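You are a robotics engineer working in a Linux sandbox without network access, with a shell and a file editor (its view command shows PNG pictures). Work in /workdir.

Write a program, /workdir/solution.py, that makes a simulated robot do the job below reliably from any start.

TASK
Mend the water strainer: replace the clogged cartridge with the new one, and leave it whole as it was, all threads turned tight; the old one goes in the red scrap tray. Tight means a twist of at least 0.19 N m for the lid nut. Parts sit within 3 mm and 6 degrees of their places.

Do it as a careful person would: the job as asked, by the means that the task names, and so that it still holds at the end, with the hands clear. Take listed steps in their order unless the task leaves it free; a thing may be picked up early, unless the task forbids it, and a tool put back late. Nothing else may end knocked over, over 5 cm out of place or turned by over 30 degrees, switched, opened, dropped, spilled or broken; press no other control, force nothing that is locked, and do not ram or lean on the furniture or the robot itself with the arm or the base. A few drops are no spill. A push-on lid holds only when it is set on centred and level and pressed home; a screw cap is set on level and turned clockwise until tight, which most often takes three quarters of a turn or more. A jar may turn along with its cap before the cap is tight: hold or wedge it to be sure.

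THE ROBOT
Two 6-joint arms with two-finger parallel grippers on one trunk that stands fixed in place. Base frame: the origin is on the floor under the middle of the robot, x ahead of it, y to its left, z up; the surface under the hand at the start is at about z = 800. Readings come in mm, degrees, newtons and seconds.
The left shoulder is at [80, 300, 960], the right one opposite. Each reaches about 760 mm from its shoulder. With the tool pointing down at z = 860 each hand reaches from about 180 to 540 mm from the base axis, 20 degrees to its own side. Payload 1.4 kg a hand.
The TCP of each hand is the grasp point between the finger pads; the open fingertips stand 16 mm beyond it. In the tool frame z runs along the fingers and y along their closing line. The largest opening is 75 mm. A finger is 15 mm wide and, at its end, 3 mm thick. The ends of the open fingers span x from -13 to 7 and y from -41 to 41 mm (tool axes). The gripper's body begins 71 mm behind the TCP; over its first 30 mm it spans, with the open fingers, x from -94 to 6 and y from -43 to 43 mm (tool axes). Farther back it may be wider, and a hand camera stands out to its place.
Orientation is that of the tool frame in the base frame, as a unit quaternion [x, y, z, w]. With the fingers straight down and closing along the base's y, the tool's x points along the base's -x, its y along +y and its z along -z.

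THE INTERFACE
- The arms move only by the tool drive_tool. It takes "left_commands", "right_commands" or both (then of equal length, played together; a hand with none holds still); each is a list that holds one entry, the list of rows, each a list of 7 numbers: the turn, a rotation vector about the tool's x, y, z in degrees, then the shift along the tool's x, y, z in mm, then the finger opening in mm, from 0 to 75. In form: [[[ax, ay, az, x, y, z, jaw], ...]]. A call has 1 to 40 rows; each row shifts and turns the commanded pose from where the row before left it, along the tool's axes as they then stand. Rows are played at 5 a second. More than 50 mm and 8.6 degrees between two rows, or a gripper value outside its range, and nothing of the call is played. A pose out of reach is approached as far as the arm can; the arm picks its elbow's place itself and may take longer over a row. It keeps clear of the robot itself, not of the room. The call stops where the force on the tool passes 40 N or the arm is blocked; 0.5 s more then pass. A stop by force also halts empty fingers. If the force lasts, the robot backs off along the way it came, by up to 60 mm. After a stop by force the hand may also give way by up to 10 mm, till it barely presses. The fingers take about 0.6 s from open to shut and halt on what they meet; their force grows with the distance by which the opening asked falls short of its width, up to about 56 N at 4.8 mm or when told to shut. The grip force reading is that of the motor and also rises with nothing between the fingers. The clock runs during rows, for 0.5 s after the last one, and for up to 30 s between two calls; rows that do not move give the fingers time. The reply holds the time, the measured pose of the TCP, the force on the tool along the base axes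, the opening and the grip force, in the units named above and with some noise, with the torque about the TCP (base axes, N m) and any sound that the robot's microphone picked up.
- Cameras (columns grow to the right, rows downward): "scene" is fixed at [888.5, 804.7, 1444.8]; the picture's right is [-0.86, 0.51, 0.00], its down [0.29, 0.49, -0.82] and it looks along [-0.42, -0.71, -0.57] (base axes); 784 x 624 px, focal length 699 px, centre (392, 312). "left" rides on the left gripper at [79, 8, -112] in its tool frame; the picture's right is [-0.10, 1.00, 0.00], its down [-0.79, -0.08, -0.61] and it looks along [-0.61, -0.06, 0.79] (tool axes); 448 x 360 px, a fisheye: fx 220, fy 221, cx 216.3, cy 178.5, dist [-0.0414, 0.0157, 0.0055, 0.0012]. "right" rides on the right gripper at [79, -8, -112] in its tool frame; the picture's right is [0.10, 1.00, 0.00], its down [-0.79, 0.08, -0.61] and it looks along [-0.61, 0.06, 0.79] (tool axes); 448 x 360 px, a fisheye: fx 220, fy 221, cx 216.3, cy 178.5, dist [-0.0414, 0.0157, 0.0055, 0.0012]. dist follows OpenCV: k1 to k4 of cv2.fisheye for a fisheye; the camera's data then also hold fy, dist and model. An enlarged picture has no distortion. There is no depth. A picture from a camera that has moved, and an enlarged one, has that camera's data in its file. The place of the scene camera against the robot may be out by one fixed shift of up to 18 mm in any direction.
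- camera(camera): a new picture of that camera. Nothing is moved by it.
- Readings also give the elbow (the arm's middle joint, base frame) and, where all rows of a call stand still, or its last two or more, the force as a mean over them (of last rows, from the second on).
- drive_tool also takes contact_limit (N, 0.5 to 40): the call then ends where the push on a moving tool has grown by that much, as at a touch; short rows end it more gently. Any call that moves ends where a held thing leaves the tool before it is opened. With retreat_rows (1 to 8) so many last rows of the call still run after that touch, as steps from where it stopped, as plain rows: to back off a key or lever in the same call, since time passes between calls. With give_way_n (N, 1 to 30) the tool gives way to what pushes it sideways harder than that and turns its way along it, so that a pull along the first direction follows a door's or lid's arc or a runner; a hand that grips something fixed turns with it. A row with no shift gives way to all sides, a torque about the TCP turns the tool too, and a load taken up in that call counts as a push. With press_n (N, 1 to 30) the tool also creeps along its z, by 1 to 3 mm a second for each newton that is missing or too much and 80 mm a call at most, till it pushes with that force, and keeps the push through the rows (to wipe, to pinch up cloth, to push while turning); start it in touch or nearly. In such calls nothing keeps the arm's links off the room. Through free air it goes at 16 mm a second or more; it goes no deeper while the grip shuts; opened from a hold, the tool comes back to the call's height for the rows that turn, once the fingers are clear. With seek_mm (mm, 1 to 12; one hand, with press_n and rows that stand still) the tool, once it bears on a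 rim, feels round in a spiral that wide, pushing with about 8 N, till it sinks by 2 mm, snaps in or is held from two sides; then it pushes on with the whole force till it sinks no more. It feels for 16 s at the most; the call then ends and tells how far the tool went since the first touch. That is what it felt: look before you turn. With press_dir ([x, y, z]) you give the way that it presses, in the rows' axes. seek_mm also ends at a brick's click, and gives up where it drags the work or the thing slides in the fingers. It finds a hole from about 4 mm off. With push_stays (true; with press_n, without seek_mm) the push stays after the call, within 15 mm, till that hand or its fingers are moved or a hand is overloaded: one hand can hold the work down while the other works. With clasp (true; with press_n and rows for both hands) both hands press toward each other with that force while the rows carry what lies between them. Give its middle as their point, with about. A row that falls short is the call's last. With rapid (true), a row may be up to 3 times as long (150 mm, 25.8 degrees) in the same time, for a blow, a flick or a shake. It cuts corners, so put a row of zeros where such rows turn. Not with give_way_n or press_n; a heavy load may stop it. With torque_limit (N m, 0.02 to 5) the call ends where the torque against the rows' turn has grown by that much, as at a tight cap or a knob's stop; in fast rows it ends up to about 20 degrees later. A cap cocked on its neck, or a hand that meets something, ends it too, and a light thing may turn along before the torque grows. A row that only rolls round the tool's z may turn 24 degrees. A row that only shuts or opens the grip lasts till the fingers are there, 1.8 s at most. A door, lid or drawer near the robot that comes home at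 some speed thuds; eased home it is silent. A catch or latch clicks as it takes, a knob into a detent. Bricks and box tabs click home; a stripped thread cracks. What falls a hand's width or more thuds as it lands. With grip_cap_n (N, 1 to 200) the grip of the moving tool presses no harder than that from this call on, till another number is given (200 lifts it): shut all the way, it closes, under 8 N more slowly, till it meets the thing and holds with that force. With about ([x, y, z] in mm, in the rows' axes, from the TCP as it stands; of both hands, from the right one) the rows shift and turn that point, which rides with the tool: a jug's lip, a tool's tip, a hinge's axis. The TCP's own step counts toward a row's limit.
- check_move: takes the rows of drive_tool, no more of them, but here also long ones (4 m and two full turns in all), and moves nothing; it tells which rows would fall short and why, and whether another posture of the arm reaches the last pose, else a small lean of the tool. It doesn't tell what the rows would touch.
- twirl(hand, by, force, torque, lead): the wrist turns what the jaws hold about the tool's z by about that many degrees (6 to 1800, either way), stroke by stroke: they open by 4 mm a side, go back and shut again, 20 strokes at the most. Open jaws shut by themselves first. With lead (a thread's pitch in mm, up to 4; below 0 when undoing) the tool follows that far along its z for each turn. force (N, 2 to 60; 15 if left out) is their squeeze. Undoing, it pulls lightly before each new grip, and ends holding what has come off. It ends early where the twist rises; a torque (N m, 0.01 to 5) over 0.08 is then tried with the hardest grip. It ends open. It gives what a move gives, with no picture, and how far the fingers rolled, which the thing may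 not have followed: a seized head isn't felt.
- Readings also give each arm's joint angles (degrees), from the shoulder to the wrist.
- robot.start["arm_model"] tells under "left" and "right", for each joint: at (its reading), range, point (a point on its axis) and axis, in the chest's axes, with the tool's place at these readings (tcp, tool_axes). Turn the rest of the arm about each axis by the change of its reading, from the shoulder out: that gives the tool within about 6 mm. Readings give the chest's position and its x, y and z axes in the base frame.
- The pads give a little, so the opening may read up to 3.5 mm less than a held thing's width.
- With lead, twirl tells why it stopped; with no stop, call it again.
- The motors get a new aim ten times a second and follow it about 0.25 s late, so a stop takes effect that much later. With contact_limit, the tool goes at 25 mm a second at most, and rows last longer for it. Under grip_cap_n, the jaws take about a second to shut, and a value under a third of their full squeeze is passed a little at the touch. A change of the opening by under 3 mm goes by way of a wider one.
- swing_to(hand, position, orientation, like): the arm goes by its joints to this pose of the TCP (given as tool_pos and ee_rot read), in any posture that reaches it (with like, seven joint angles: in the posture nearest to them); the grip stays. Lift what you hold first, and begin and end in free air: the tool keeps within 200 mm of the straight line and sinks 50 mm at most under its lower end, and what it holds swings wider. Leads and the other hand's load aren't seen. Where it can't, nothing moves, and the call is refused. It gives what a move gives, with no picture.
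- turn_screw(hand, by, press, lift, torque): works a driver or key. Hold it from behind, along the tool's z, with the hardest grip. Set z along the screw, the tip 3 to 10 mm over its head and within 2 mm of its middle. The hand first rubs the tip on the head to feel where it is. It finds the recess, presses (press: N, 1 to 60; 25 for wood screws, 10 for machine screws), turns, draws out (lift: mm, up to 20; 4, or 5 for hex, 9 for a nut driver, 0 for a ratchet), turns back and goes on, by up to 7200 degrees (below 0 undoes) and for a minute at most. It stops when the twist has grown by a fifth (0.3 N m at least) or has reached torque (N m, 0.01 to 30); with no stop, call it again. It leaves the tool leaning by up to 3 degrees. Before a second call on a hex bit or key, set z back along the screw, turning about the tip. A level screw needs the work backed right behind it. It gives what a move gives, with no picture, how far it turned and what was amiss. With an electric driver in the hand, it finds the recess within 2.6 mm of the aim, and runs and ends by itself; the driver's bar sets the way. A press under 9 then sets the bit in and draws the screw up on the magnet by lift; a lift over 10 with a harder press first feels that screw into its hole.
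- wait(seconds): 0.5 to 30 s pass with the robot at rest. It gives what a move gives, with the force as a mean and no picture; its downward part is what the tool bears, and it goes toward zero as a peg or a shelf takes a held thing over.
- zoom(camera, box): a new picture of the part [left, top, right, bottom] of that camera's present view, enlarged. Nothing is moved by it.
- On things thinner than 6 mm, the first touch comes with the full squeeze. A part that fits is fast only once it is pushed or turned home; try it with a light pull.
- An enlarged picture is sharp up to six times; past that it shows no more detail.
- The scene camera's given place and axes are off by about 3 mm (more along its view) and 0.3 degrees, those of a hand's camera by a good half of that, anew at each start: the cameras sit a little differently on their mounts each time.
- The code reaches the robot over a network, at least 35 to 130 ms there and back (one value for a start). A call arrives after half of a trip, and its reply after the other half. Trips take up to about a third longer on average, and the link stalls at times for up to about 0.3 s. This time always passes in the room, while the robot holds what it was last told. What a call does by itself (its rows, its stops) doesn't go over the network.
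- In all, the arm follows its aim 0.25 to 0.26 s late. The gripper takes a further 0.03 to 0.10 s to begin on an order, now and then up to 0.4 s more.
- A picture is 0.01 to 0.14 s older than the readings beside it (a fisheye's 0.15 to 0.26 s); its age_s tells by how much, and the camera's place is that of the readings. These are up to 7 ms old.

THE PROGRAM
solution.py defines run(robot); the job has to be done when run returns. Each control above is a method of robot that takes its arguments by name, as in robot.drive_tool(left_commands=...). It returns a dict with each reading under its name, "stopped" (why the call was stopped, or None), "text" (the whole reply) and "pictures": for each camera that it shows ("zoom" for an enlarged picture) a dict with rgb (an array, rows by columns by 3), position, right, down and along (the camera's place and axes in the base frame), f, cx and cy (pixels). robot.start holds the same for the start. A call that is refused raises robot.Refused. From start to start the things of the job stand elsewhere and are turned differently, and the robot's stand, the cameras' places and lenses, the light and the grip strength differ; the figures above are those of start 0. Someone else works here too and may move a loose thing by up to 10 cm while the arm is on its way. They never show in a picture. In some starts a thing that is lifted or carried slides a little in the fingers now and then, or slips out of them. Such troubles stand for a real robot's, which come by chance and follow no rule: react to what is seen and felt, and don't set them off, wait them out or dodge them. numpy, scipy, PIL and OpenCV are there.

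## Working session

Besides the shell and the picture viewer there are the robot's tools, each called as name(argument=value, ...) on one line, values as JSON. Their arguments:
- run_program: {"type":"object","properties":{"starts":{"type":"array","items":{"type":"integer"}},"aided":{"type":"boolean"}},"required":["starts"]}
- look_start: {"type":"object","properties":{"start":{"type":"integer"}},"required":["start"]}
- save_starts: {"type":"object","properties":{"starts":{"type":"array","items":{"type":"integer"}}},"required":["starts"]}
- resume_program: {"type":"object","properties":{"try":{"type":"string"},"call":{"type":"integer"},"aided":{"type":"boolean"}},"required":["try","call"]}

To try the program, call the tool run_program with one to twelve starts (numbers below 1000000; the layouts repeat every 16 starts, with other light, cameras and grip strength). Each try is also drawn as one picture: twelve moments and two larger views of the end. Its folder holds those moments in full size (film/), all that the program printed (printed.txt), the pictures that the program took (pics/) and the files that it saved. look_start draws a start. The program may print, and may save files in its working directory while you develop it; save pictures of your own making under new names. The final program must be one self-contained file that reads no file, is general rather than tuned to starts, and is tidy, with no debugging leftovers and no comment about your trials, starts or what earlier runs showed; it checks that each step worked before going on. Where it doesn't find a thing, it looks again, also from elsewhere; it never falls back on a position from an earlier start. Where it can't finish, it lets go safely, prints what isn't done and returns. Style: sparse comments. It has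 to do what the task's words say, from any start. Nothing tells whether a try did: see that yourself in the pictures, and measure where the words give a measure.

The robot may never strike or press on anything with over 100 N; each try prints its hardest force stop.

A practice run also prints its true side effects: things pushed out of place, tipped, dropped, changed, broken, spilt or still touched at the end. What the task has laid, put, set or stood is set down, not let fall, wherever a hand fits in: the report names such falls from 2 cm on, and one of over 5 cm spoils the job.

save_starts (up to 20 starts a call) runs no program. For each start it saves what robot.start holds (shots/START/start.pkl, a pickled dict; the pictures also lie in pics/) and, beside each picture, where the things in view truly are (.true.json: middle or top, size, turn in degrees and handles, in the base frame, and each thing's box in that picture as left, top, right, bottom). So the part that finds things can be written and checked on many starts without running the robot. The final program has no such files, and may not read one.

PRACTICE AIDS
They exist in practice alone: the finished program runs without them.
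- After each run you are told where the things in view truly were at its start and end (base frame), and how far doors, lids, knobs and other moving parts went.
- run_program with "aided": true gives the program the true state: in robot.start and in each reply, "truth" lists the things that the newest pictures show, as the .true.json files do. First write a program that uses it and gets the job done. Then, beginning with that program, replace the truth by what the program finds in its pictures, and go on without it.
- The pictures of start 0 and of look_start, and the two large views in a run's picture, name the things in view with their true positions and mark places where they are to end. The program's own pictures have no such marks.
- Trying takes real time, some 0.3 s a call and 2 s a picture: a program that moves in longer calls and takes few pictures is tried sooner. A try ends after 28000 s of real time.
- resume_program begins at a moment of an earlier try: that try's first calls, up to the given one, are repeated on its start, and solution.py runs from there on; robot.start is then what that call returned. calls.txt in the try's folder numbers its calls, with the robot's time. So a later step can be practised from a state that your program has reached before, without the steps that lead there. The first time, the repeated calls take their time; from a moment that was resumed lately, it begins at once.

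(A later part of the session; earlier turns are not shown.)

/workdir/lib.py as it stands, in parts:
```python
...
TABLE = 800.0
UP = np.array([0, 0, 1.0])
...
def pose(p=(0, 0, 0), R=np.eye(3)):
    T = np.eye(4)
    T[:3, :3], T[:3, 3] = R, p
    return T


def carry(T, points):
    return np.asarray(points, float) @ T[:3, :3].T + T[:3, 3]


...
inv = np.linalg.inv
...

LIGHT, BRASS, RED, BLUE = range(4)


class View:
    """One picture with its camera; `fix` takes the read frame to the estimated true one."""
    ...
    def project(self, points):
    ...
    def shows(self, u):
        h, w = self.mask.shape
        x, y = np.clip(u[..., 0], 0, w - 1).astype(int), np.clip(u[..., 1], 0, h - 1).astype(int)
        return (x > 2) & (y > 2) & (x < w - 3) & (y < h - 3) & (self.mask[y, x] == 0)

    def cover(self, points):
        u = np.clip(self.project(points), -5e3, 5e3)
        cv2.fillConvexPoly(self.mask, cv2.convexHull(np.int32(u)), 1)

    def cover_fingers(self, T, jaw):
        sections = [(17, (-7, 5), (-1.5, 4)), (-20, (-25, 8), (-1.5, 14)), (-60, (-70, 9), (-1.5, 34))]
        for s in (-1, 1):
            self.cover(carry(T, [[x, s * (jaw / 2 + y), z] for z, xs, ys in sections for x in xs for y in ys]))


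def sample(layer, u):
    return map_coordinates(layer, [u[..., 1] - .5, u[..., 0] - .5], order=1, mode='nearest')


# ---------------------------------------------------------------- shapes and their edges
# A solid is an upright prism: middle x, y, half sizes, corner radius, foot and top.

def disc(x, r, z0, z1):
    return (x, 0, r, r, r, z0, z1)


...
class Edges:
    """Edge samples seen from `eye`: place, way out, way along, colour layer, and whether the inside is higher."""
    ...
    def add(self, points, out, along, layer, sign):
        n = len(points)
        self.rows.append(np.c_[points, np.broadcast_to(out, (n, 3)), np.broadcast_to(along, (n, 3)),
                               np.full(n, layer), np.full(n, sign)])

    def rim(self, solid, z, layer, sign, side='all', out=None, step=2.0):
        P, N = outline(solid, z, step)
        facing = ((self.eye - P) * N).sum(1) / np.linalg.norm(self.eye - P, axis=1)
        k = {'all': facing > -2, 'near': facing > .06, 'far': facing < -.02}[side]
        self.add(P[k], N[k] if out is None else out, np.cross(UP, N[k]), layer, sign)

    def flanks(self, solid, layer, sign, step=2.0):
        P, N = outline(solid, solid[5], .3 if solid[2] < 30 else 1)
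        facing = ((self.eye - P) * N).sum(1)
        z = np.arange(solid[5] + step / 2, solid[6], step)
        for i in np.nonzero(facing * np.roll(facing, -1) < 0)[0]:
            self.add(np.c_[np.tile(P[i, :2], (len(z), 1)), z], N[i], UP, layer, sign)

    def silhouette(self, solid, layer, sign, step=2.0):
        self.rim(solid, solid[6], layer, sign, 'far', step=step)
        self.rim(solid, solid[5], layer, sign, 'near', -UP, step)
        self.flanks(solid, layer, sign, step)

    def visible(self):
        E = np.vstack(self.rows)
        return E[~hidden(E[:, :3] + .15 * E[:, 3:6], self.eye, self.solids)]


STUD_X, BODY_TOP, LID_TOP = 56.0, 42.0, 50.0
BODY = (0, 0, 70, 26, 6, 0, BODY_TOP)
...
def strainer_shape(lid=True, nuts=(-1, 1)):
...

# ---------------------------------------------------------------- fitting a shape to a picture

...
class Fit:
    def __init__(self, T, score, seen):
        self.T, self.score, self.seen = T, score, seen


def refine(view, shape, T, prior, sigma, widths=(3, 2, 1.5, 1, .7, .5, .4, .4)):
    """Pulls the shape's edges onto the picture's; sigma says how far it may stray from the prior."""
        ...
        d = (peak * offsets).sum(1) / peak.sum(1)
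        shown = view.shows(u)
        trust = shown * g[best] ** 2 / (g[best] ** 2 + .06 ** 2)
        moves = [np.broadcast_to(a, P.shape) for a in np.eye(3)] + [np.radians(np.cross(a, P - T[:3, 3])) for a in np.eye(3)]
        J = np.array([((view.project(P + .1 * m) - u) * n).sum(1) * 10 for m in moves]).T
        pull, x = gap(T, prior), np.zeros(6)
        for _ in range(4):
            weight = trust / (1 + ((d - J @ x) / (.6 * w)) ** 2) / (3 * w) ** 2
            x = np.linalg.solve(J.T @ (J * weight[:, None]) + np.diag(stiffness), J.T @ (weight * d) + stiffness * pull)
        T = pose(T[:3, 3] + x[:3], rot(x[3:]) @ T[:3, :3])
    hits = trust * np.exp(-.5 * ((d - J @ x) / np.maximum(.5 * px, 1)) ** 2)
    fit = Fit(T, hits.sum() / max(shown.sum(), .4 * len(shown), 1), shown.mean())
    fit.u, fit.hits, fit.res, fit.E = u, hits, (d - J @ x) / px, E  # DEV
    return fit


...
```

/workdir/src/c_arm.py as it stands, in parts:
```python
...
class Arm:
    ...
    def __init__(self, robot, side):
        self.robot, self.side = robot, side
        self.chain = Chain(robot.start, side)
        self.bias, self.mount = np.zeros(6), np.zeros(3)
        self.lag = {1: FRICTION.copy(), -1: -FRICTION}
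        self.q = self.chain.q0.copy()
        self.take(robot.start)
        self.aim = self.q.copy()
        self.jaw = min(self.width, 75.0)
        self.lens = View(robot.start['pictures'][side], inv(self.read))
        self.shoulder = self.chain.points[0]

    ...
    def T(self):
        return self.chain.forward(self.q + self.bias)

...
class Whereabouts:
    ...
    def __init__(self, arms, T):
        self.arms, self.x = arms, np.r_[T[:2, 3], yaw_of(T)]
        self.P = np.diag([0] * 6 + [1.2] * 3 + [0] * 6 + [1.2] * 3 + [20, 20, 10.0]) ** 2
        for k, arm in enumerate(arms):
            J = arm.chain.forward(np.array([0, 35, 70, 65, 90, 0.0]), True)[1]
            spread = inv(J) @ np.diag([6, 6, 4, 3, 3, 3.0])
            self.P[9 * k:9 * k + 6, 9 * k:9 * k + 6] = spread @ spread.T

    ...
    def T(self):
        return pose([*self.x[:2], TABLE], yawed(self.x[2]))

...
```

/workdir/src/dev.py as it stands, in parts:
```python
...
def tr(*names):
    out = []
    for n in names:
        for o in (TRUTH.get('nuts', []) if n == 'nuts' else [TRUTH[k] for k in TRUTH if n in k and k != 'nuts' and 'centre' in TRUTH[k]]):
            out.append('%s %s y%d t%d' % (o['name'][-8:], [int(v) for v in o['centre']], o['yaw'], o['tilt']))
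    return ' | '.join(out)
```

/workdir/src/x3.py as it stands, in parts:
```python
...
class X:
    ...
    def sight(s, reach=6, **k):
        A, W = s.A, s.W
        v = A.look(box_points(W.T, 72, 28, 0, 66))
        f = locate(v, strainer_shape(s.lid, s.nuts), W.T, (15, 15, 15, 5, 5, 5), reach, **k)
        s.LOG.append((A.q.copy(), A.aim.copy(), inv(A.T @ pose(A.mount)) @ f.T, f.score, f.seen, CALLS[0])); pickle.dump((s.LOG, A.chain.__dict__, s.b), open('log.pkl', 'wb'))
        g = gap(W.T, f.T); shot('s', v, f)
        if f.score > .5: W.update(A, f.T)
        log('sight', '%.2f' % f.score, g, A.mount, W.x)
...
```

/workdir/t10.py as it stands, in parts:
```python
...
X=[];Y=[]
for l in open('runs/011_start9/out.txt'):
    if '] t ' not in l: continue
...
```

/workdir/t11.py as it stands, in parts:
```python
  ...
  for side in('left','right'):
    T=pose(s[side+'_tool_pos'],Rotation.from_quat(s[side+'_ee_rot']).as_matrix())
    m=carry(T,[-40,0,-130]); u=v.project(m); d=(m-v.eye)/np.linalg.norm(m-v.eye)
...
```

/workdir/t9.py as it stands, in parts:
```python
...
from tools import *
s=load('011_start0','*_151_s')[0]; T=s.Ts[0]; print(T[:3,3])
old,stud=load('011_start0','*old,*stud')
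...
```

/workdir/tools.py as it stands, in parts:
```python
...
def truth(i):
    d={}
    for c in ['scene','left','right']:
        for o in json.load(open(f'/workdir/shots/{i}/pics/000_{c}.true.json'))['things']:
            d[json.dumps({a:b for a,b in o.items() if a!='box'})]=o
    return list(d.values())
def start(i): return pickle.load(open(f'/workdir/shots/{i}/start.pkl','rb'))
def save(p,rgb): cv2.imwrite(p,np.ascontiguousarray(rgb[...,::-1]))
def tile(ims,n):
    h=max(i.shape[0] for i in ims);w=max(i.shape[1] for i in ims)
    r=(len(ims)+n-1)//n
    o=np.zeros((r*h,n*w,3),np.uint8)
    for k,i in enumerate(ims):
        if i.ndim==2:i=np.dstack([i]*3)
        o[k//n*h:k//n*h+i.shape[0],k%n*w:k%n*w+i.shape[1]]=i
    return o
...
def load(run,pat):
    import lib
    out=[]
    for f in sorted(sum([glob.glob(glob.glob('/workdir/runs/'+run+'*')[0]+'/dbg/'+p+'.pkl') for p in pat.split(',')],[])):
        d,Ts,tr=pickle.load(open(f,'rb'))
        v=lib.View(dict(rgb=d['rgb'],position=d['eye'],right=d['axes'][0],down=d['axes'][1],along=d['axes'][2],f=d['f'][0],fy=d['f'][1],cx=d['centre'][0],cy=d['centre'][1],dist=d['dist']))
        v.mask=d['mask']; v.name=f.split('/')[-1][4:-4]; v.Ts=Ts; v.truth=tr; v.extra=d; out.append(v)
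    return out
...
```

View /workdir/v/a.png

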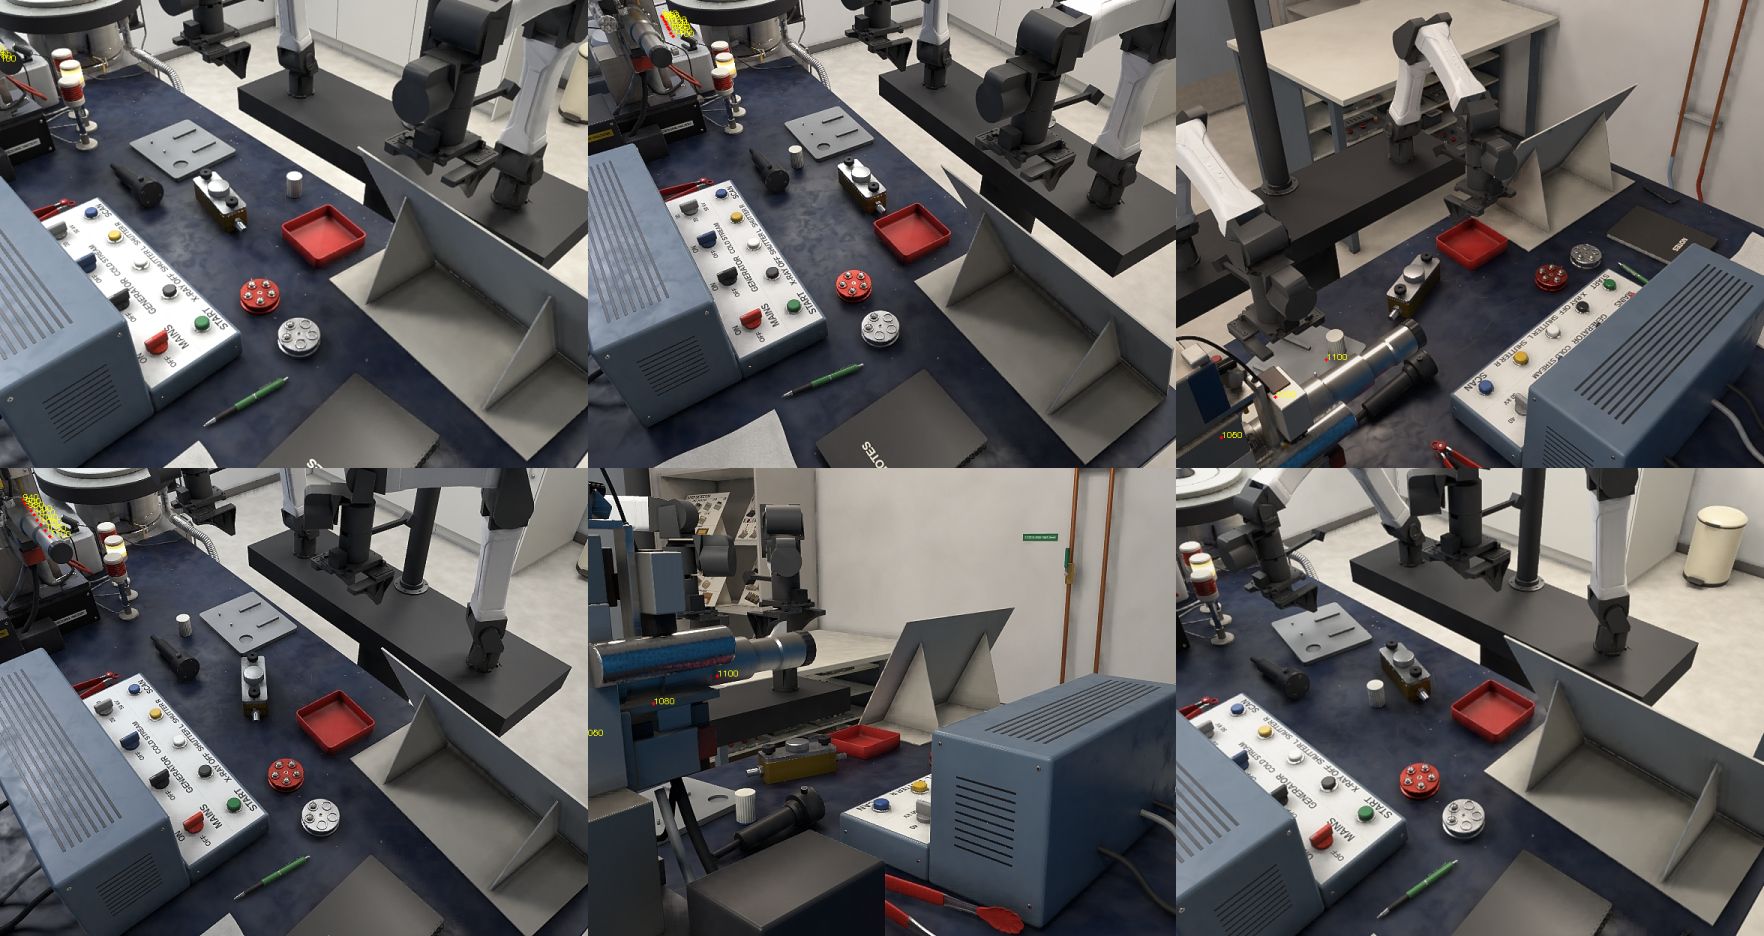

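```bash
cd /workdir && sed -i 's/    fit.u, fit.hits, fit.res, fit.E = u, hits, (d - J @ x) \/ px, E  # DEV/    fit.__dict__.update(u=u, hits=hits, res=(d - J @ x) \/ px, E=E, J=J, px=px, n=n, P=P, weight=weight)  # DEV/' src/b_vision.py && cat src/a_geom.py src/b_vision.py src/c_arm.py > lib.py && cat > calib.py <<'E'
from lib import *
from tools import *
np.set_printoptions(linewidth=200,suppress=True,precision=2)
def calib(items,key,fixed=(),prior=1.0):
    """items: (view,fit). per group: outward along x-normals, along y-normals, z"""
    keys=sorted({key(e) for v,f in items for e in f.E}); n=len(keys)*3
    A=np.eye(n)/prior**2; b=np.zeros(n); cnt=np.zeros(len(keys)); hit=np.zeros(len(keys))
    for v,f in items:
        g=np.array([keys.index(key(e)) for e in f.E]); N=np.cross(f.E[:,6:9],UP); N=np.where(np.abs(f.E[:,8:9])>.5,f.E[:,3:6],N)
        Jd=np.zeros((len(g),n))
        for k,m in enumerate([N*[1,0,0],N*[0,1,0],np.tile(UP,(len(g),1))]):
            Jd[np.arange(len(g)),g*3+k]=((v.project(f.P+.1*m@f.T[:3,:3].T)-v.project(f.P))*f.n).sum(1)*10
        w=f.weight*4; r=f.res*f.px
        Hp=inv(f.J.T@(f.J*w[:,None])+np.eye(6)*.01); C=Jd.T@(f.J*w[:,None])
        A+=Jd.T@(Jd*w[:,None])-C@Hp@C.T; b+=Jd.T@(w*r)-C@Hp@(f.J.T@(w*r))
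        np.add.at(cnt,g,v.shows(f.u)); np.add.at(hit,g,f.hits)
    for k,j in fixed: A[keys.index(k)*3+j,keys.index(k)*3+j]+=1e6
    x=np.linalg.solve(A,b); s=np.sqrt(np.diag(inv(A)))
    for i,k in enumerate(keys): print(k,int(cnt[i]),'hit %.2f'%(hit[i]/max(cnt[i],1)),x[3*i:3*i+3],'+-',s[3*i:3*i+3])
if __name__=='__main__':
    V=load('011_start9','*_s')+load('011_start0','*_s')[:6]+load('010_start0','*_s')+load('010_start14','*_s')+load('010_start9','*_s')
    it=[(v,refine(v,strainer_shape(),v.Ts[0],v.Ts[0],(15,15,15,5,5,5),widths=(1,.7,.5,.5,.4))) for v in V]
    it=[i for i in it if i[1].score>.7]
    key=lambda e:('flank' if abs(e[8])>.5 else 'z%.1f'%e[2],int(e[9]),int(e[10]))
    calib(it,key,[(('z0.0',1,1),2),(('z50.0',0,1),0)])
E
python3 calib.py
```

```text
('flank', 0, -1) 1519 hit 0.81 [0.11 0.14 0.  ] +- [0.05 0.05 1.  ]
('flank', 1, 1) 2054 hit 0.81 [ 0.2  -0.06  0.  ] +- [0.08 0.05 1.  ]
('z0.0', 1, 1) 3158 hit 0.94 [-0.07 -0.19  0.  ] +- [0.12 0.1  0.  ]
('z42.0', 1, 1) 3384 hit 0.90 [-0.01 -0.15 -0.74] +- [0.08 0.06 0.31]
('z50.0', 0, 1) 8459 hit 0.89 [ 0.    0.09 -0.87] +- [0.   0.02 0.29]
('z55.3', 0, -1) 2291 hit 0.68 [-0.02 -0.12 -0.79] +- [0.07 0.06 0.31]
('z65.8', 0, -1) 2727 hit 0.74 [ 0.13  0.09 -1.34] +- [0.06 0.05 0.3 ]
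```

```bash
cd /workdir && python3 - <<'E'
s=open('src/b_vision.py').read()
a=s.index("STUD_X, BODY_TOP"); b=s.index("# ---------------------------------------------------------------- fitting")
s=s[:a]+'''STUD_X, STUD_TOP, WELL_FLOOR, BODY_TOP, LID_TOP = 56.0, 61.0, 8.0, 42.0, 50.0
BODY = (0, 0, 70, 25.9, 6, .6, BODY_TOP)
BARBS = [(s * 85, 0, 16, 10, 1, 11, 31) for s in (-1, 1)]


def lid_solids(z):
    return [(0, 0, 70, 26.1, 6, z, z + 7.8), disc(0, 22, z + 7.8, z + 24)]


def knurl(x, z):
    return disc(x, 12.2, z + 5.1, z + 15.05)


def strainer_shape(lid=True, nuts=(-1, 1), turning=()):
    """The body, with the lid if it is on; `nuts` sit home, those in `turning` only hide what is behind them."""
    def edges(eye):
        e = Edges(eye, [BODY] + BARBS + [disc(s * STUD_X, 13.5, 54, 72) for s in turning])
        e.rim(BODY, BODY[5], BRASS, 1, 'near', -UP)
        e.flanks(BODY, BRASS, 1)
        if lid:
            e.solids += lid_solids(BODY_TOP)
            e.rim(BODY, BODY_TOP - .1, BRASS, 1, 'near', UP)
            e.rim(e.solids[-2], e.solids[-2][6], LIGHT, 1)
        else:
            e.solids += [disc(0, 16.5, BODY_TOP, 59)]
            e.rim(BODY, BODY_TOP - .2, BRASS, 1, 'far')
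            e.rim(BODY, BODY_TOP - .3, LIGHT, 1, 'near')
            for s in (-1, 1):
                e.flanks(disc(s * STUD_X, 2.95, 50, 59), BRASS, -1, 1)
        for s in nuts:
            e.solids.append(knurl(s * STUD_X, LID_TOP))
            e.silhouette(e.solids[-1], LIGHT, -1, 1.5)
        return e.visible()
    return edges


def lid_shape(eye):
    e = Edges(eye, lid_solids(0))
    e.rim(e.solids[0], 7.8, LIGHT, 1)
    for s in (-1, 1):
        e.rim(disc(s * STUD_X, 3.7, 0, 8), 7.9, LIGHT, -1, step=.7)
    e.flanks(e.solids[1], LIGHT, 0)
    return e.visible()


def nut_shape(eye):
    e = Edges(eye, [knurl(0, 0)])
    e.silhouette(e.solids[0], LIGHT, -1, 1)
    e.rim(e.solids[0], 15.05, LIGHT, 1, 'near', step=1)
    e.rim(disc(0, 11.2, 0, 16), 16, LIGHT, -1, 'near', step=1)
    e.rim(disc(0, 3.2, 0, 16), 15.06, LIGHT, -1, step=.6)
    return e.visible()


def cartridge_shape(layer):
    def edges(eye):
        e = Edges(eye, [disc(0, 15.7, 3, 49.5)])
        e.rim(e.solids[0], 49.6, layer, 1, 'far', step=1.2)
        e.rim(e.solids[0], 49.6, LIGHT, 1, 'near', step=1.2)
        e.flanks(e.solids[0], layer, 1, 1.5)
        e.rim(e.solids[0], 3, layer, 1, 'near', -UP, 1.2)
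        return e.visible()
    return edges


def tray_shape(eye):
    e = Edges(eye, [(0, 0, 60, 60, 9, .5, 29.5)])
    e.silhouette(e.solids[0], RED, 1)
    return e.visible()


def corners(T, size):
    return carry(T, [[x, y, z] for x in (-size[0], size[0]) for y in (-size[1], size[1]) for z in (0, size[2])])


'''+s[b:]
s=s.replace('''    def __init__(self, T, score, seen):
        self.T, self.score, self.seen = T, score, seen''','''    def __init__(self, T, score, spread):
        self.T, self.score, self.spread = T, score, spread''')
s=s.replace('''            x = np.linalg.solve(J.T @ (J * weight[:, None]) + np.diag(stiffness), J.T @ (weight * d) + stiffness * pull)''','''            spread = inv(J.T @ (J * weight[:, None]) + np.diag(stiffness))
            x = spread @ (J.T @ (weight * d) + stiffness * pull)''')
s=s.replace("shown.mean())\n","spread)\n")
s=s.replace('''        return (x > 2) & (y > 2) & (x < w - 3) & (y < h - 3) & (self.mask[y, x] == 0)
''','''        inside = self.dist is None or np.linalg.norm(u - self.centre, axis=-1) < .93 * self.f[0]
        return (x > 2) & (y > 2) & (x < w - 3) & (y < h - 3) & inside & (self.mask[y, x] == 0)
''')
s=s.replace('''for z, xs, ys in sections for x in xs for y in ys]))
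''','''for z, xs, ys in sections for x in xs for y in ys]))
        self.cover(carry(T, [[x, y, z] for x in (-90, -40, 8) for y in (-72, -36, 0, 36, 72) for z in (-62, -150)]))

    def plan(self, height):
        """The colour layers laid out over the bench at this height, and which cells are in sight."""
        u = self.project(np.dstack([GRID, np.full(GRID.shape[:2], TABLE + height)]))
        return [sample(layer, u) for layer in self.layers], self.shows(u)

    def colour(self, points):
        u = self.project(points)
        u = u[self.shows(u)]
        return np.array([np.median(sample(layer, u)) if len(u) else np.nan for layer in self.layers])
''')
s=s.replace('''LIGHT, BRASS, RED, BLUE = range(4)
''','''LIGHT, BRASS, RED, BLUE = range(4)
CELL = 2.5
GRID = np.dstack(np.meshgrid(np.arange(150, 660, CELL), np.arange(-640, 520, CELL), indexing='ij'))
''')
s+='''

# ---------------------------------------------------------------- searching the bench

def patches(mask, least):
    """Middles of the mask's connected patches of at least so many square millimetres, largest first."""
    mask = cv2.morphologyEx(mask.astype(np.uint8), cv2.MORPH_CLOSE, np.ones((5, 5)))
    n, labels = cv2.connectedComponents(mask)
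    cells = sorted((GRID[labels == k] for k in range(1, n)), key=len, reverse=True)
    return [c.mean(0) for c in cells if len(c) * CELL ** 2 >= least]


def brass_patches(view):
    layers, shown = view.plan(22)
    return patches(shown & (layers[BRASS] > .45) & (layers[RED] < .75 * layers[BRASS]), 500)


def red_patches(view):
    layers, shown = view.plan(20)
    return patches(shown & (layers[RED] > .75) & (layers[RED] > .8 * layers[BRASS]), 3000)


def round_tops(view, height, radius, layer, sign, keep=6):
    """Places where a level disc of this radius stands out at this height, best first."""
    layers, shown = view.plan(height)
    slopes = np.gradient(cv2.GaussianBlur(layers[layer], (0, 0), .7))
    n = int(radius / CELL) + 3
    d = np.mgrid[-n:n + 1, -n:n + 1] * CELL
    r = np.hypot(*d) + 1e-6
    ring = np.exp(-.5 * ((r - radius) / 2.0) ** 2)
    score = sum(cv2.filter2D(g * shown / (np.hypot(*slopes) + .06), -1, -sign * ring * way / r / ring.sum())
                for g, way in zip(slopes, d))
    peaks = (score == cv2.dilate(score, np.ones((11, 11)))) & (score > .15)
    return list(GRID[peaks][np.argsort(-score[peaks])][:keep])


def bare_bench(view):
    """Cells that show the bench's own dark blue."""
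    layers, shown = view.plan(0)
    light, blue = (cv2.medianBlur(layers[k], 5) for k in (LIGHT, BLUE))
    bench = shown & (blue > .15) & (np.abs(GRID[..., 0] - 400) < 150)
    if bench.sum() < 500:
        return np.zeros_like(shown)
    return shown & (blue > .5 * np.median(blue[bench])) & (light < np.median(light[bench]) + .6)
'''
open('src/b_vision.py','w').write(s)
E
cat src/a_geom.py src/b_vision.py src/c_arm.py > lib.py; cat > t13.py <<'E'
from lib import *
from tools import *
import sys
ims=[]
for i in eval(sys.argv[1]):
    s=start(i); tr={o['name']:o for o in truth(i)}
    c='right'; v=View(s['pictures'][c]); T=pose(s[c+'_tool_pos'],Rotation.from_quat(s[c+'_ee_rot']).as_matrix()); v.cover_fingers(T,75)
    u=v.project(np.dstack([GRID,np.full(GRID.shape[:2],800)])).astype(np.float32); im=cv2.remap(v.rgb,u[...,0],u[...,1],cv2.INTER_LINEAR)
    im[~v.shows(u)]//=3
    b=bare_bench(v); im[b]=im[b]//2+np.uint8([0,70,0])
    px=lambda p:(int((p[1]+640)/CELL),int((p[0]-150)/CELL))
    for p in brass_patches(v): cv2.circle(im,px(p),5,(255,255,0),2)
    for p in red_patches(v): cv2.circle(im,px(p),5,(255,0,255),2)
    im=im[::-1,::-1].copy(); px2=lambda p:(im.shape[1]-px(p)[0],im.shape[0]-px(p)[1])
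    for k,p in enumerate(round_tops(v,52,15.7,LIGHT,1)): cv2.putText(im,str(k),px2(p),0,.5,(0,255,255),2)
    if 'new cartridge' in tr: cv2.circle(im,px2(tr['new cartridge']['centre']),7,(255,0,0),1)
    cv2.putText(im,str(i),(0,20),0,.7,(255,255,255),2); ims.append(im)
save('v/a.png',tile(ims,4))
E
python3 t13.py 'list(range(0,16))+[16,17,19,22]'
```

```text
(no output)
```

View /workdir/v/a.png

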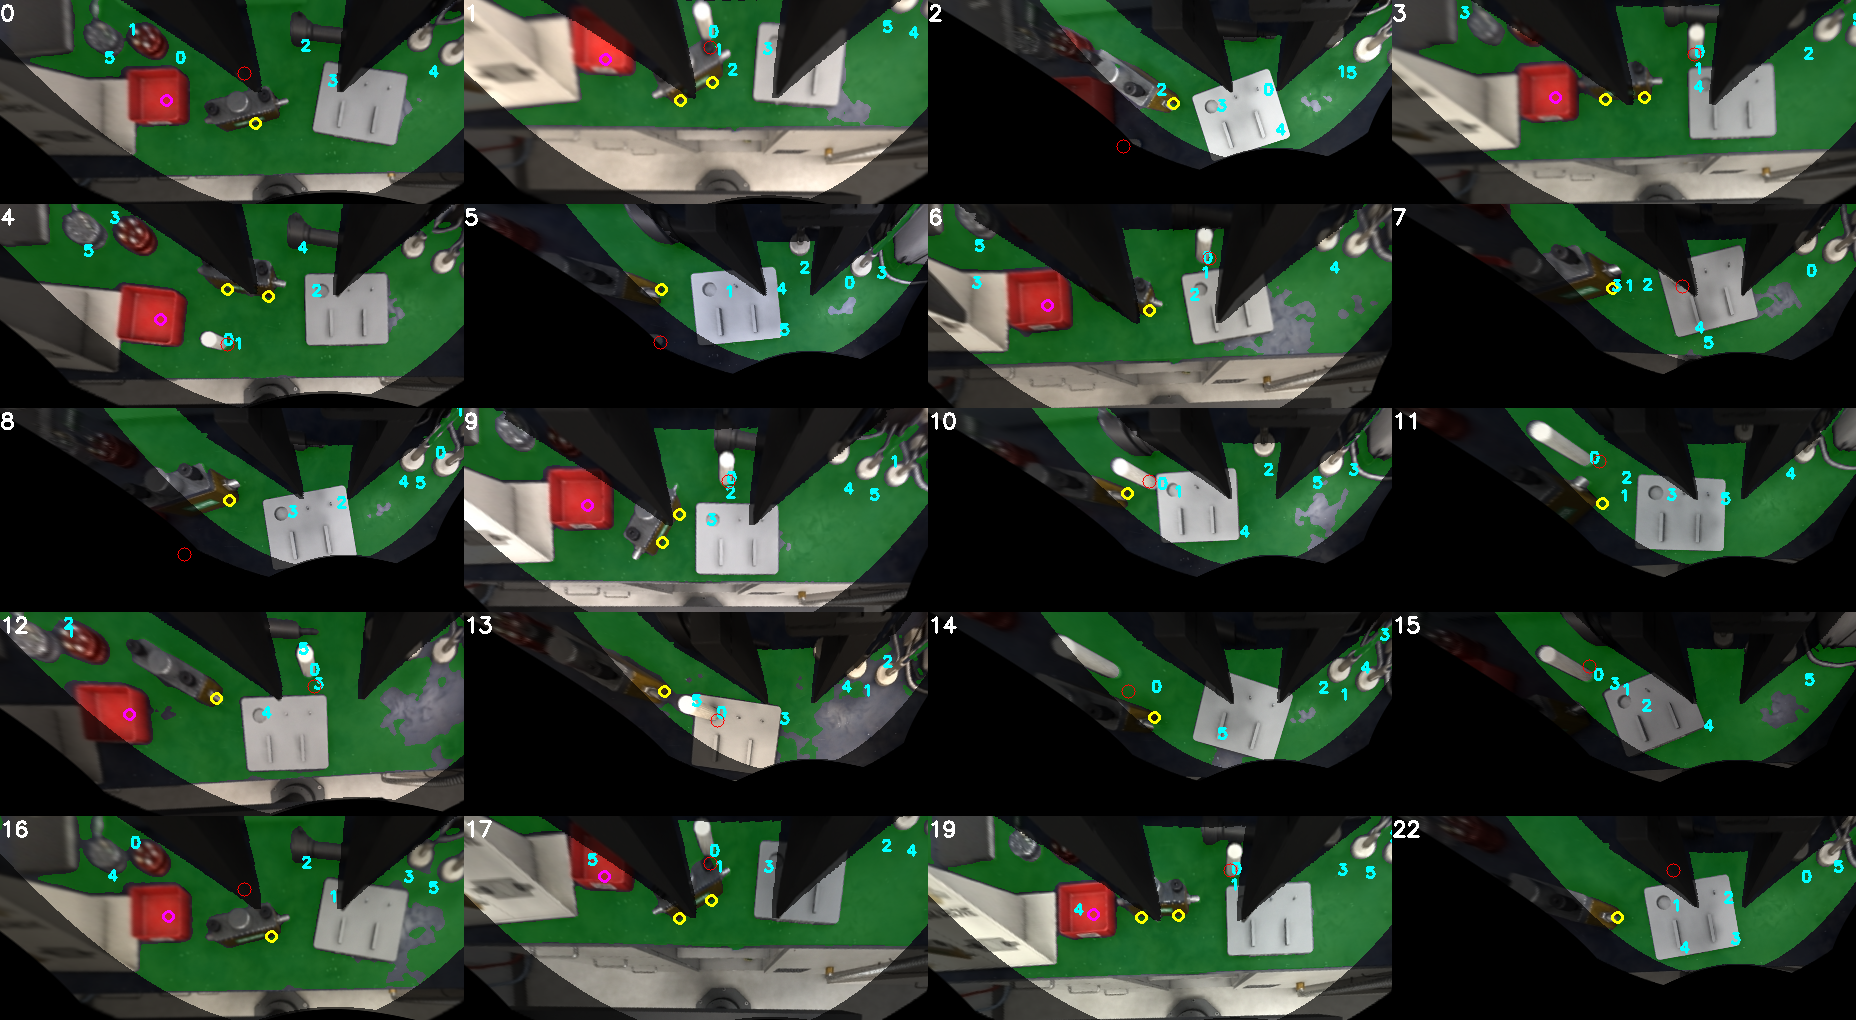

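```bash
cd /workdir && cat src/a_geom.py && cat src/c_arm.py
```

```text
import cv2
import numpy as np
from scipy.ndimage import map_coordinates
from scipy.spatial.transform import Rotation

TABLE = 800.0
UP = np.array([0, 0, 1.0])


class Trouble(Exception):
    """A step that could not be done."""


# ---------------------------------------------------------------- geometry

def rot(v):
    return cv2.Rodrigues(np.radians(np.asarray(v, float)))[0]


def rotvec(R):
    return Rotation.from_matrix(R).as_rotvec(degrees=True)


def yawed(angle):
    return rot([0, 0, angle])


def yaw_of(R):
    return np.degrees(np.arctan2(R[1, 0], R[0, 0]))


def tilt_of(R):
    return np.degrees(np.arccos(np.clip(R[2, 2], -1, 1)))


def wrap(angle, period=360):
    return (angle + period / 2) % period - period / 2


def pose(p=(0, 0, 0), R=np.eye(3)):
    T = np.eye(4)
    T[:3, :3], T[:3, 3] = R, p
    return T


def carry(T, points):
    return np.asarray(points, float) @ T[:3, :3].T + T[:3, 3]


def shifted(T, d):
    return pose(T[:3, 3] + d, T[:3, :3])


def raised(T, dz):
    return shifted(T, UP * dz)


def gap(A, B):
    """The shift and turn, in base axes, that take pose A to pose B."""
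    return np.r_[B[:3, 3] - A[:3, 3], rotvec(B[:3, :3] @ A[:3, :3].T)]


def line(A, B, step=20.0, turn=6.0):
    d = gap(A, B)
    n = int(max(1, np.ceil(np.linalg.norm(d[:3]) / step), np.ceil(np.linalg.norm(d[3:]) / turn)))
    return [pose(A[:3, 3] + d[:3] * k / n, rot(d[3:] * k / n) @ A[:3, :3]) for k in range(1, n + 1)]


PINCH = np.array([0, 0, 10.0])


def hand_pose(point, yaw, lean):
    """Fingers down at `point`, their tips leaning toward the heading `yaw`."""
    R = yawed(yaw) @ rot([0, -lean, 0]) @ np.diag([-1.0, 1, -1])
    return pose(np.asarray(point, float) - R @ PINCH, R)


inv = np.linalg.inv


class Chain:
    """The six moving joints of one arm."""
    MOVING = [0, 1, 3, 4, 5, 6]

    def __init__(self, start, side):
        model = start['arm_model'][side]
        chest = pose(start['chest position'], np.array(start['chest axes']).T)
        self.q0 = np.array(model['at'])[self.MOVING]
        self.low, self.high = np.array(model['range'])[self.MOVING].T
        self.points = carry(chest, np.array(model['point'])[self.MOVING])
        axes = np.array(model['axis'])[self.MOVING] @ chest[:3, :3].T
        self.axes = axes / np.linalg.norm(axes, axis=1)[:, None]
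        tool = Rotation.from_matrix(chest[:3, :3] @ np.array(model['tool_axes']).T).as_matrix()
        self.tool = pose(carry(chest, model['tcp']), tool)

    def forward(self, q, jacobian=False):
        R, t, axes, points = np.eye(3), np.zeros(3), [], []
        for axis, point, angle in zip(self.axes, self.points, q - self.q0):
            axes.append(R @ axis)
            points.append(R @ point + t)
            R = R @ rot(axis * angle)
            t = points[-1] - R @ point
        T = pose(t, R) @ self.tool
        if not jacobian:
            return T
        return T, np.vstack([np.radians(np.cross(axes, T[:3, 3] - points)).T, np.transpose(axes)])

    def inverse(self, T, q):
        for _ in range(30):
            now, J = self.forward(q, True)
            e = gap(now, T)
            if np.abs(e).max() < .01:
                return q
            d = np.linalg.solve(J.T @ J + 1e-3 * np.eye(6), J.T @ e)
            q = q + d * min(1, 25 / np.abs(d).max())
            q[2] = max(q[2], 13.0)
        return None


# ---------------------------------------------------------------- one arm

FRICTION = np.array([.3, 1.1, 1.05, .85, .55, .65])


class Arm:
    """Moves a hand to true poses, allowing for joint friction and for the offset of the joint readings."""

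    def __init__(self, robot, side):
        self.robot, self.side = robot, side
        self.chain = Chain(robot.start, side)
        self.bias, self.mount = np.zeros(6), np.zeros(3)
        self.lag = {1: FRICTION.copy(), -1: -FRICTION}
        self.q = self.chain.q0.copy()
        self.take(robot.start)
        self.aim = self.q.copy()
        self.jaw = min(self.width, 75.0)
        self.lens = View(robot.start['pictures'][side], inv(self.read))
        self.shoulder = self.chain.points[0]

    def take(self, reply):
        def get(name):
            return reply[f'{self.side}_{name}']
        self.reply = reply
        self.read = pose(get('tool_pos'), Rotation.from_quat(get('ee_rot')).as_matrix())
        joints = np.array(get('joint angles'))[Chain.MOVING]
        q = self.chain.inverse(self.read, joints)
        self.q = joints if q is None else q
        self.width = get('grip_width')
        self.force = np.array(reply.get(f'{self.side}_mean force', get('ft_force')))
        self.torque = np.array(get('ft_torque'))

    @property
    def T(self):
        return self.chain.forward(self.q + self.bias)

    def heading(self, point):
        return np.degrees(np.arctan2(point[1] - self.shoulder[1], point[0] - self.shoulder[0]))

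    def joints_for(self, T, seed=None):
        """The readings at which the hand truly has this pose, or None."""
        if seed is None:
            seed = np.array([0, 35, 70, 65, 90, 0.0])
            seed[0] = self.heading(T[:3, 3]) * np.sign(self.chain.axes[0][2])
        q = self.chain.inverse(T, seed + self.bias)
        return None if q is None else q - self.bias

    def room(self, q):
        """Degrees left to the nearest limit."""
        if q is None:
            return -99.0
        return min((q - self.chain.low).min(), (self.chain.high - q).min(), (q[2] - 20) / 2)

    def play(self, aims, jaws, **options):
        rows, before = [], self.chain.forward(self.aim)
        for aim, jaw in zip(aims, jaws):
            for T in line(before, self.chain.forward(aim), 45, 25 if options.get('rapid') else 8.4):
                step = inv(before) @ T
                rows.append([float(v) for v in (*rotvec(step[:3, :3]), *step[:3, 3], jaw)])
                before = T
        self.aim, self.jaw = aims[-1], jaws[-1]
        for k in range(0, len(rows), 40):
            self.take(self.robot.drive_tool(**{f'{self.side}_commands': [rows[k:k + 40]]}, **options))
            if self.reply['stopped'] or 'out of reach' in self.reply['text']:
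                raise Trouble('move stopped: %s %s' % (self.reply['stopped'], self.reply['text'][-400:]))

    def route(self, path):
        qs = [self.q]
        for T in path:
            qs.append(self.joints_for(T, qs[-1]))
            if self.room(qs[-1]) < 0:
                raise Trouble('a pose is out of reach')
        return qs[1:]

    def drive(self, qs, jaw=None, still=3, learn=True, **options):
        """Runs through these joint readings, each aim leading by the friction of its joint."""
        way, run, last, aims = np.zeros(6), np.zeros(6), self.q.copy(), []
        for q in qs:
            moved = np.abs(q - last) > .2
            new = np.where(moved, np.sign(q - last), way)
            run = np.where(new == way, run, 0) + np.abs(q - last) * moved
            way, last = new, np.where(moved, q, last)
            lag = np.select([way > 0, way < 0], [self.lag[1], self.lag[-1]], (self.lag[1] + self.lag[-1]) / 2)
            aims.append(np.clip(q + lag, self.chain.low + .3, self.chain.high - .3))
        aims += aims[-1:] * still
        self.play(aims, [self.jaw if jaw is None else jaw] * len(aims), **options)
        if learn and still > 1:
            for s in (1, -1):
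                k = (way == s) & (run > 1.2)
                self.lag[s][k] += .4 * np.clip(self.aim - self.q - self.lag[s], -1, 1)[k]

    def move(self, *poses, step=20.0, **options):
        path = [self.T]
        for T in poses:
            path += line(path[-1], T, step)
        self.drive(self.route(path[1:]), **options)

    def swivel(self, path, **options):
        """Follows poses that share one pinch point, with the shoulder and elbow left where they are."""
        qs = self.route(path)
        for q in qs:
            T, J = self.chain.forward(q + self.bias, True)
            out = yawed(self.heading(T[:3, 3]))[:, 0] @ J[:3]
            q[3] -= out[1:3] @ (self.q - q)[1:3] / out[3]
            q[1:3] = self.q[1:3]
        self.drive(qs, **options)

    def rest(self, jaw=None, rows=2, **options):
        """Stops pushing: the aim goes to where the arm is."""
        aim = np.clip(self.q + (self.lag[1] + self.lag[-1]) / 2, self.chain.low + .3, self.chain.high - .3)
        self.play([aim] * rows, [self.jaw if jaw is None else jaw] * rows, **options)

    def look(self, points=None, pad=8):
        """A picture from the hand, enlarged on the points if any are given."""
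        if points is None:
            data = self.robot.camera(camera=self.side)['pictures'][self.side]
        else:
            u = self.lens.project(carry(inv(self.T), points))
            h, w = self.lens.mask.shape
            half = np.clip(np.ptp(u, axis=0).max() / 2 + pad, 32, 115)
            x, y = np.clip((u.min(0) + u.max(0)) / 2, [half + 40, half], [w - 40 - half, h - half])
            box = [int(v) for v in (x - half, y - half, x + half, y + half)]
            data = self.robot.zoom(camera=self.side, box=box)['pictures']['zoom']
        view = View(data, self.T @ pose(self.mount) @ inv(self.read))
        view.cover_fingers(self.T, self.width)
        return view


class Whereabouts:
    """Kalman filter for each arm's joint offsets and camera mount, and the strainer's x, y and heading."""

    def __init__(self, arms, T):
        self.arms, self.x = arms, np.r_[T[:2, 3], yaw_of(T)]
        self.P = np.diag([0] * 6 + [1.2] * 3 + [0] * 6 + [1.2] * 3 + [20, 20, 10.0]) ** 2
        for k, arm in enumerate(arms):
            J = arm.chain.forward(np.array([0, 35, 70, 65, 90, 0.0]), True)[1]
            spread = inv(J) @ np.diag([6, 6, 4, 3, 3, 3.0])
            self.P[9 * k:9 * k + 6, 9 * k:9 * k + 6] = spread @ spread.T

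    @property
    def T(self):
        return pose([*self.x[:2], TABLE], yawed(self.x[2]))

    def loosen(self, mm):
        self.P[18:, 18:] += np.diag([mm, mm, .7 * mm]) ** 2

    def update(self, arm, seen):
        """`seen`: the strainer's pose as a picture from this arm gave it."""
        k = 9 * self.arms.index(arm)
        in_hand = inv(arm.T @ pose(arm.mount)) @ seen
        self.P[k:k + 6, k:k + 6] += np.diag([.12, .08, .08, .12, .12, .12]) ** 2
        prior, shift = np.r_[np.concatenate([np.r_[a.bias, a.mount] for a in self.arms]), self.x], np.zeros(21)
        for step in range(4):
            T, J = arm.chain.forward(arm.q + arm.bias, True)
            seen = T @ pose(arm.mount) @ in_hand
            H = np.zeros((6, 21))
            H[:, k:k + 6] = -np.vstack([J[:3] + np.radians(np.cross(J[3:].T, seen[:3, 3] - T[:3, 3])).T, J[3:]])
            H[:3, k + 6:k + 9] = -T[:3, :3]
            H[[0, 1, 5], [18, 19, 20]] = 1
            weight = inv(H @ self.P @ H.T + np.diag([.3, .3, .3, .25, .25, .15]) ** 2)
            off = gap(self.T, seen) + H @ shift
            if step == 0 and off @ weight @ off > 30:
                self.loosen(np.abs(off[[0, 1, 5]]).max() * 2)
                continue
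            gain = self.P @ H.T @ weight
            shift = gain @ off
            first, second = self.arms
            first.bias, first.mount, second.bias, second.mount, self.x = np.split(prior + shift, [6, 9, 15, 18])
        self.P -= gain @ H @ self.P
```

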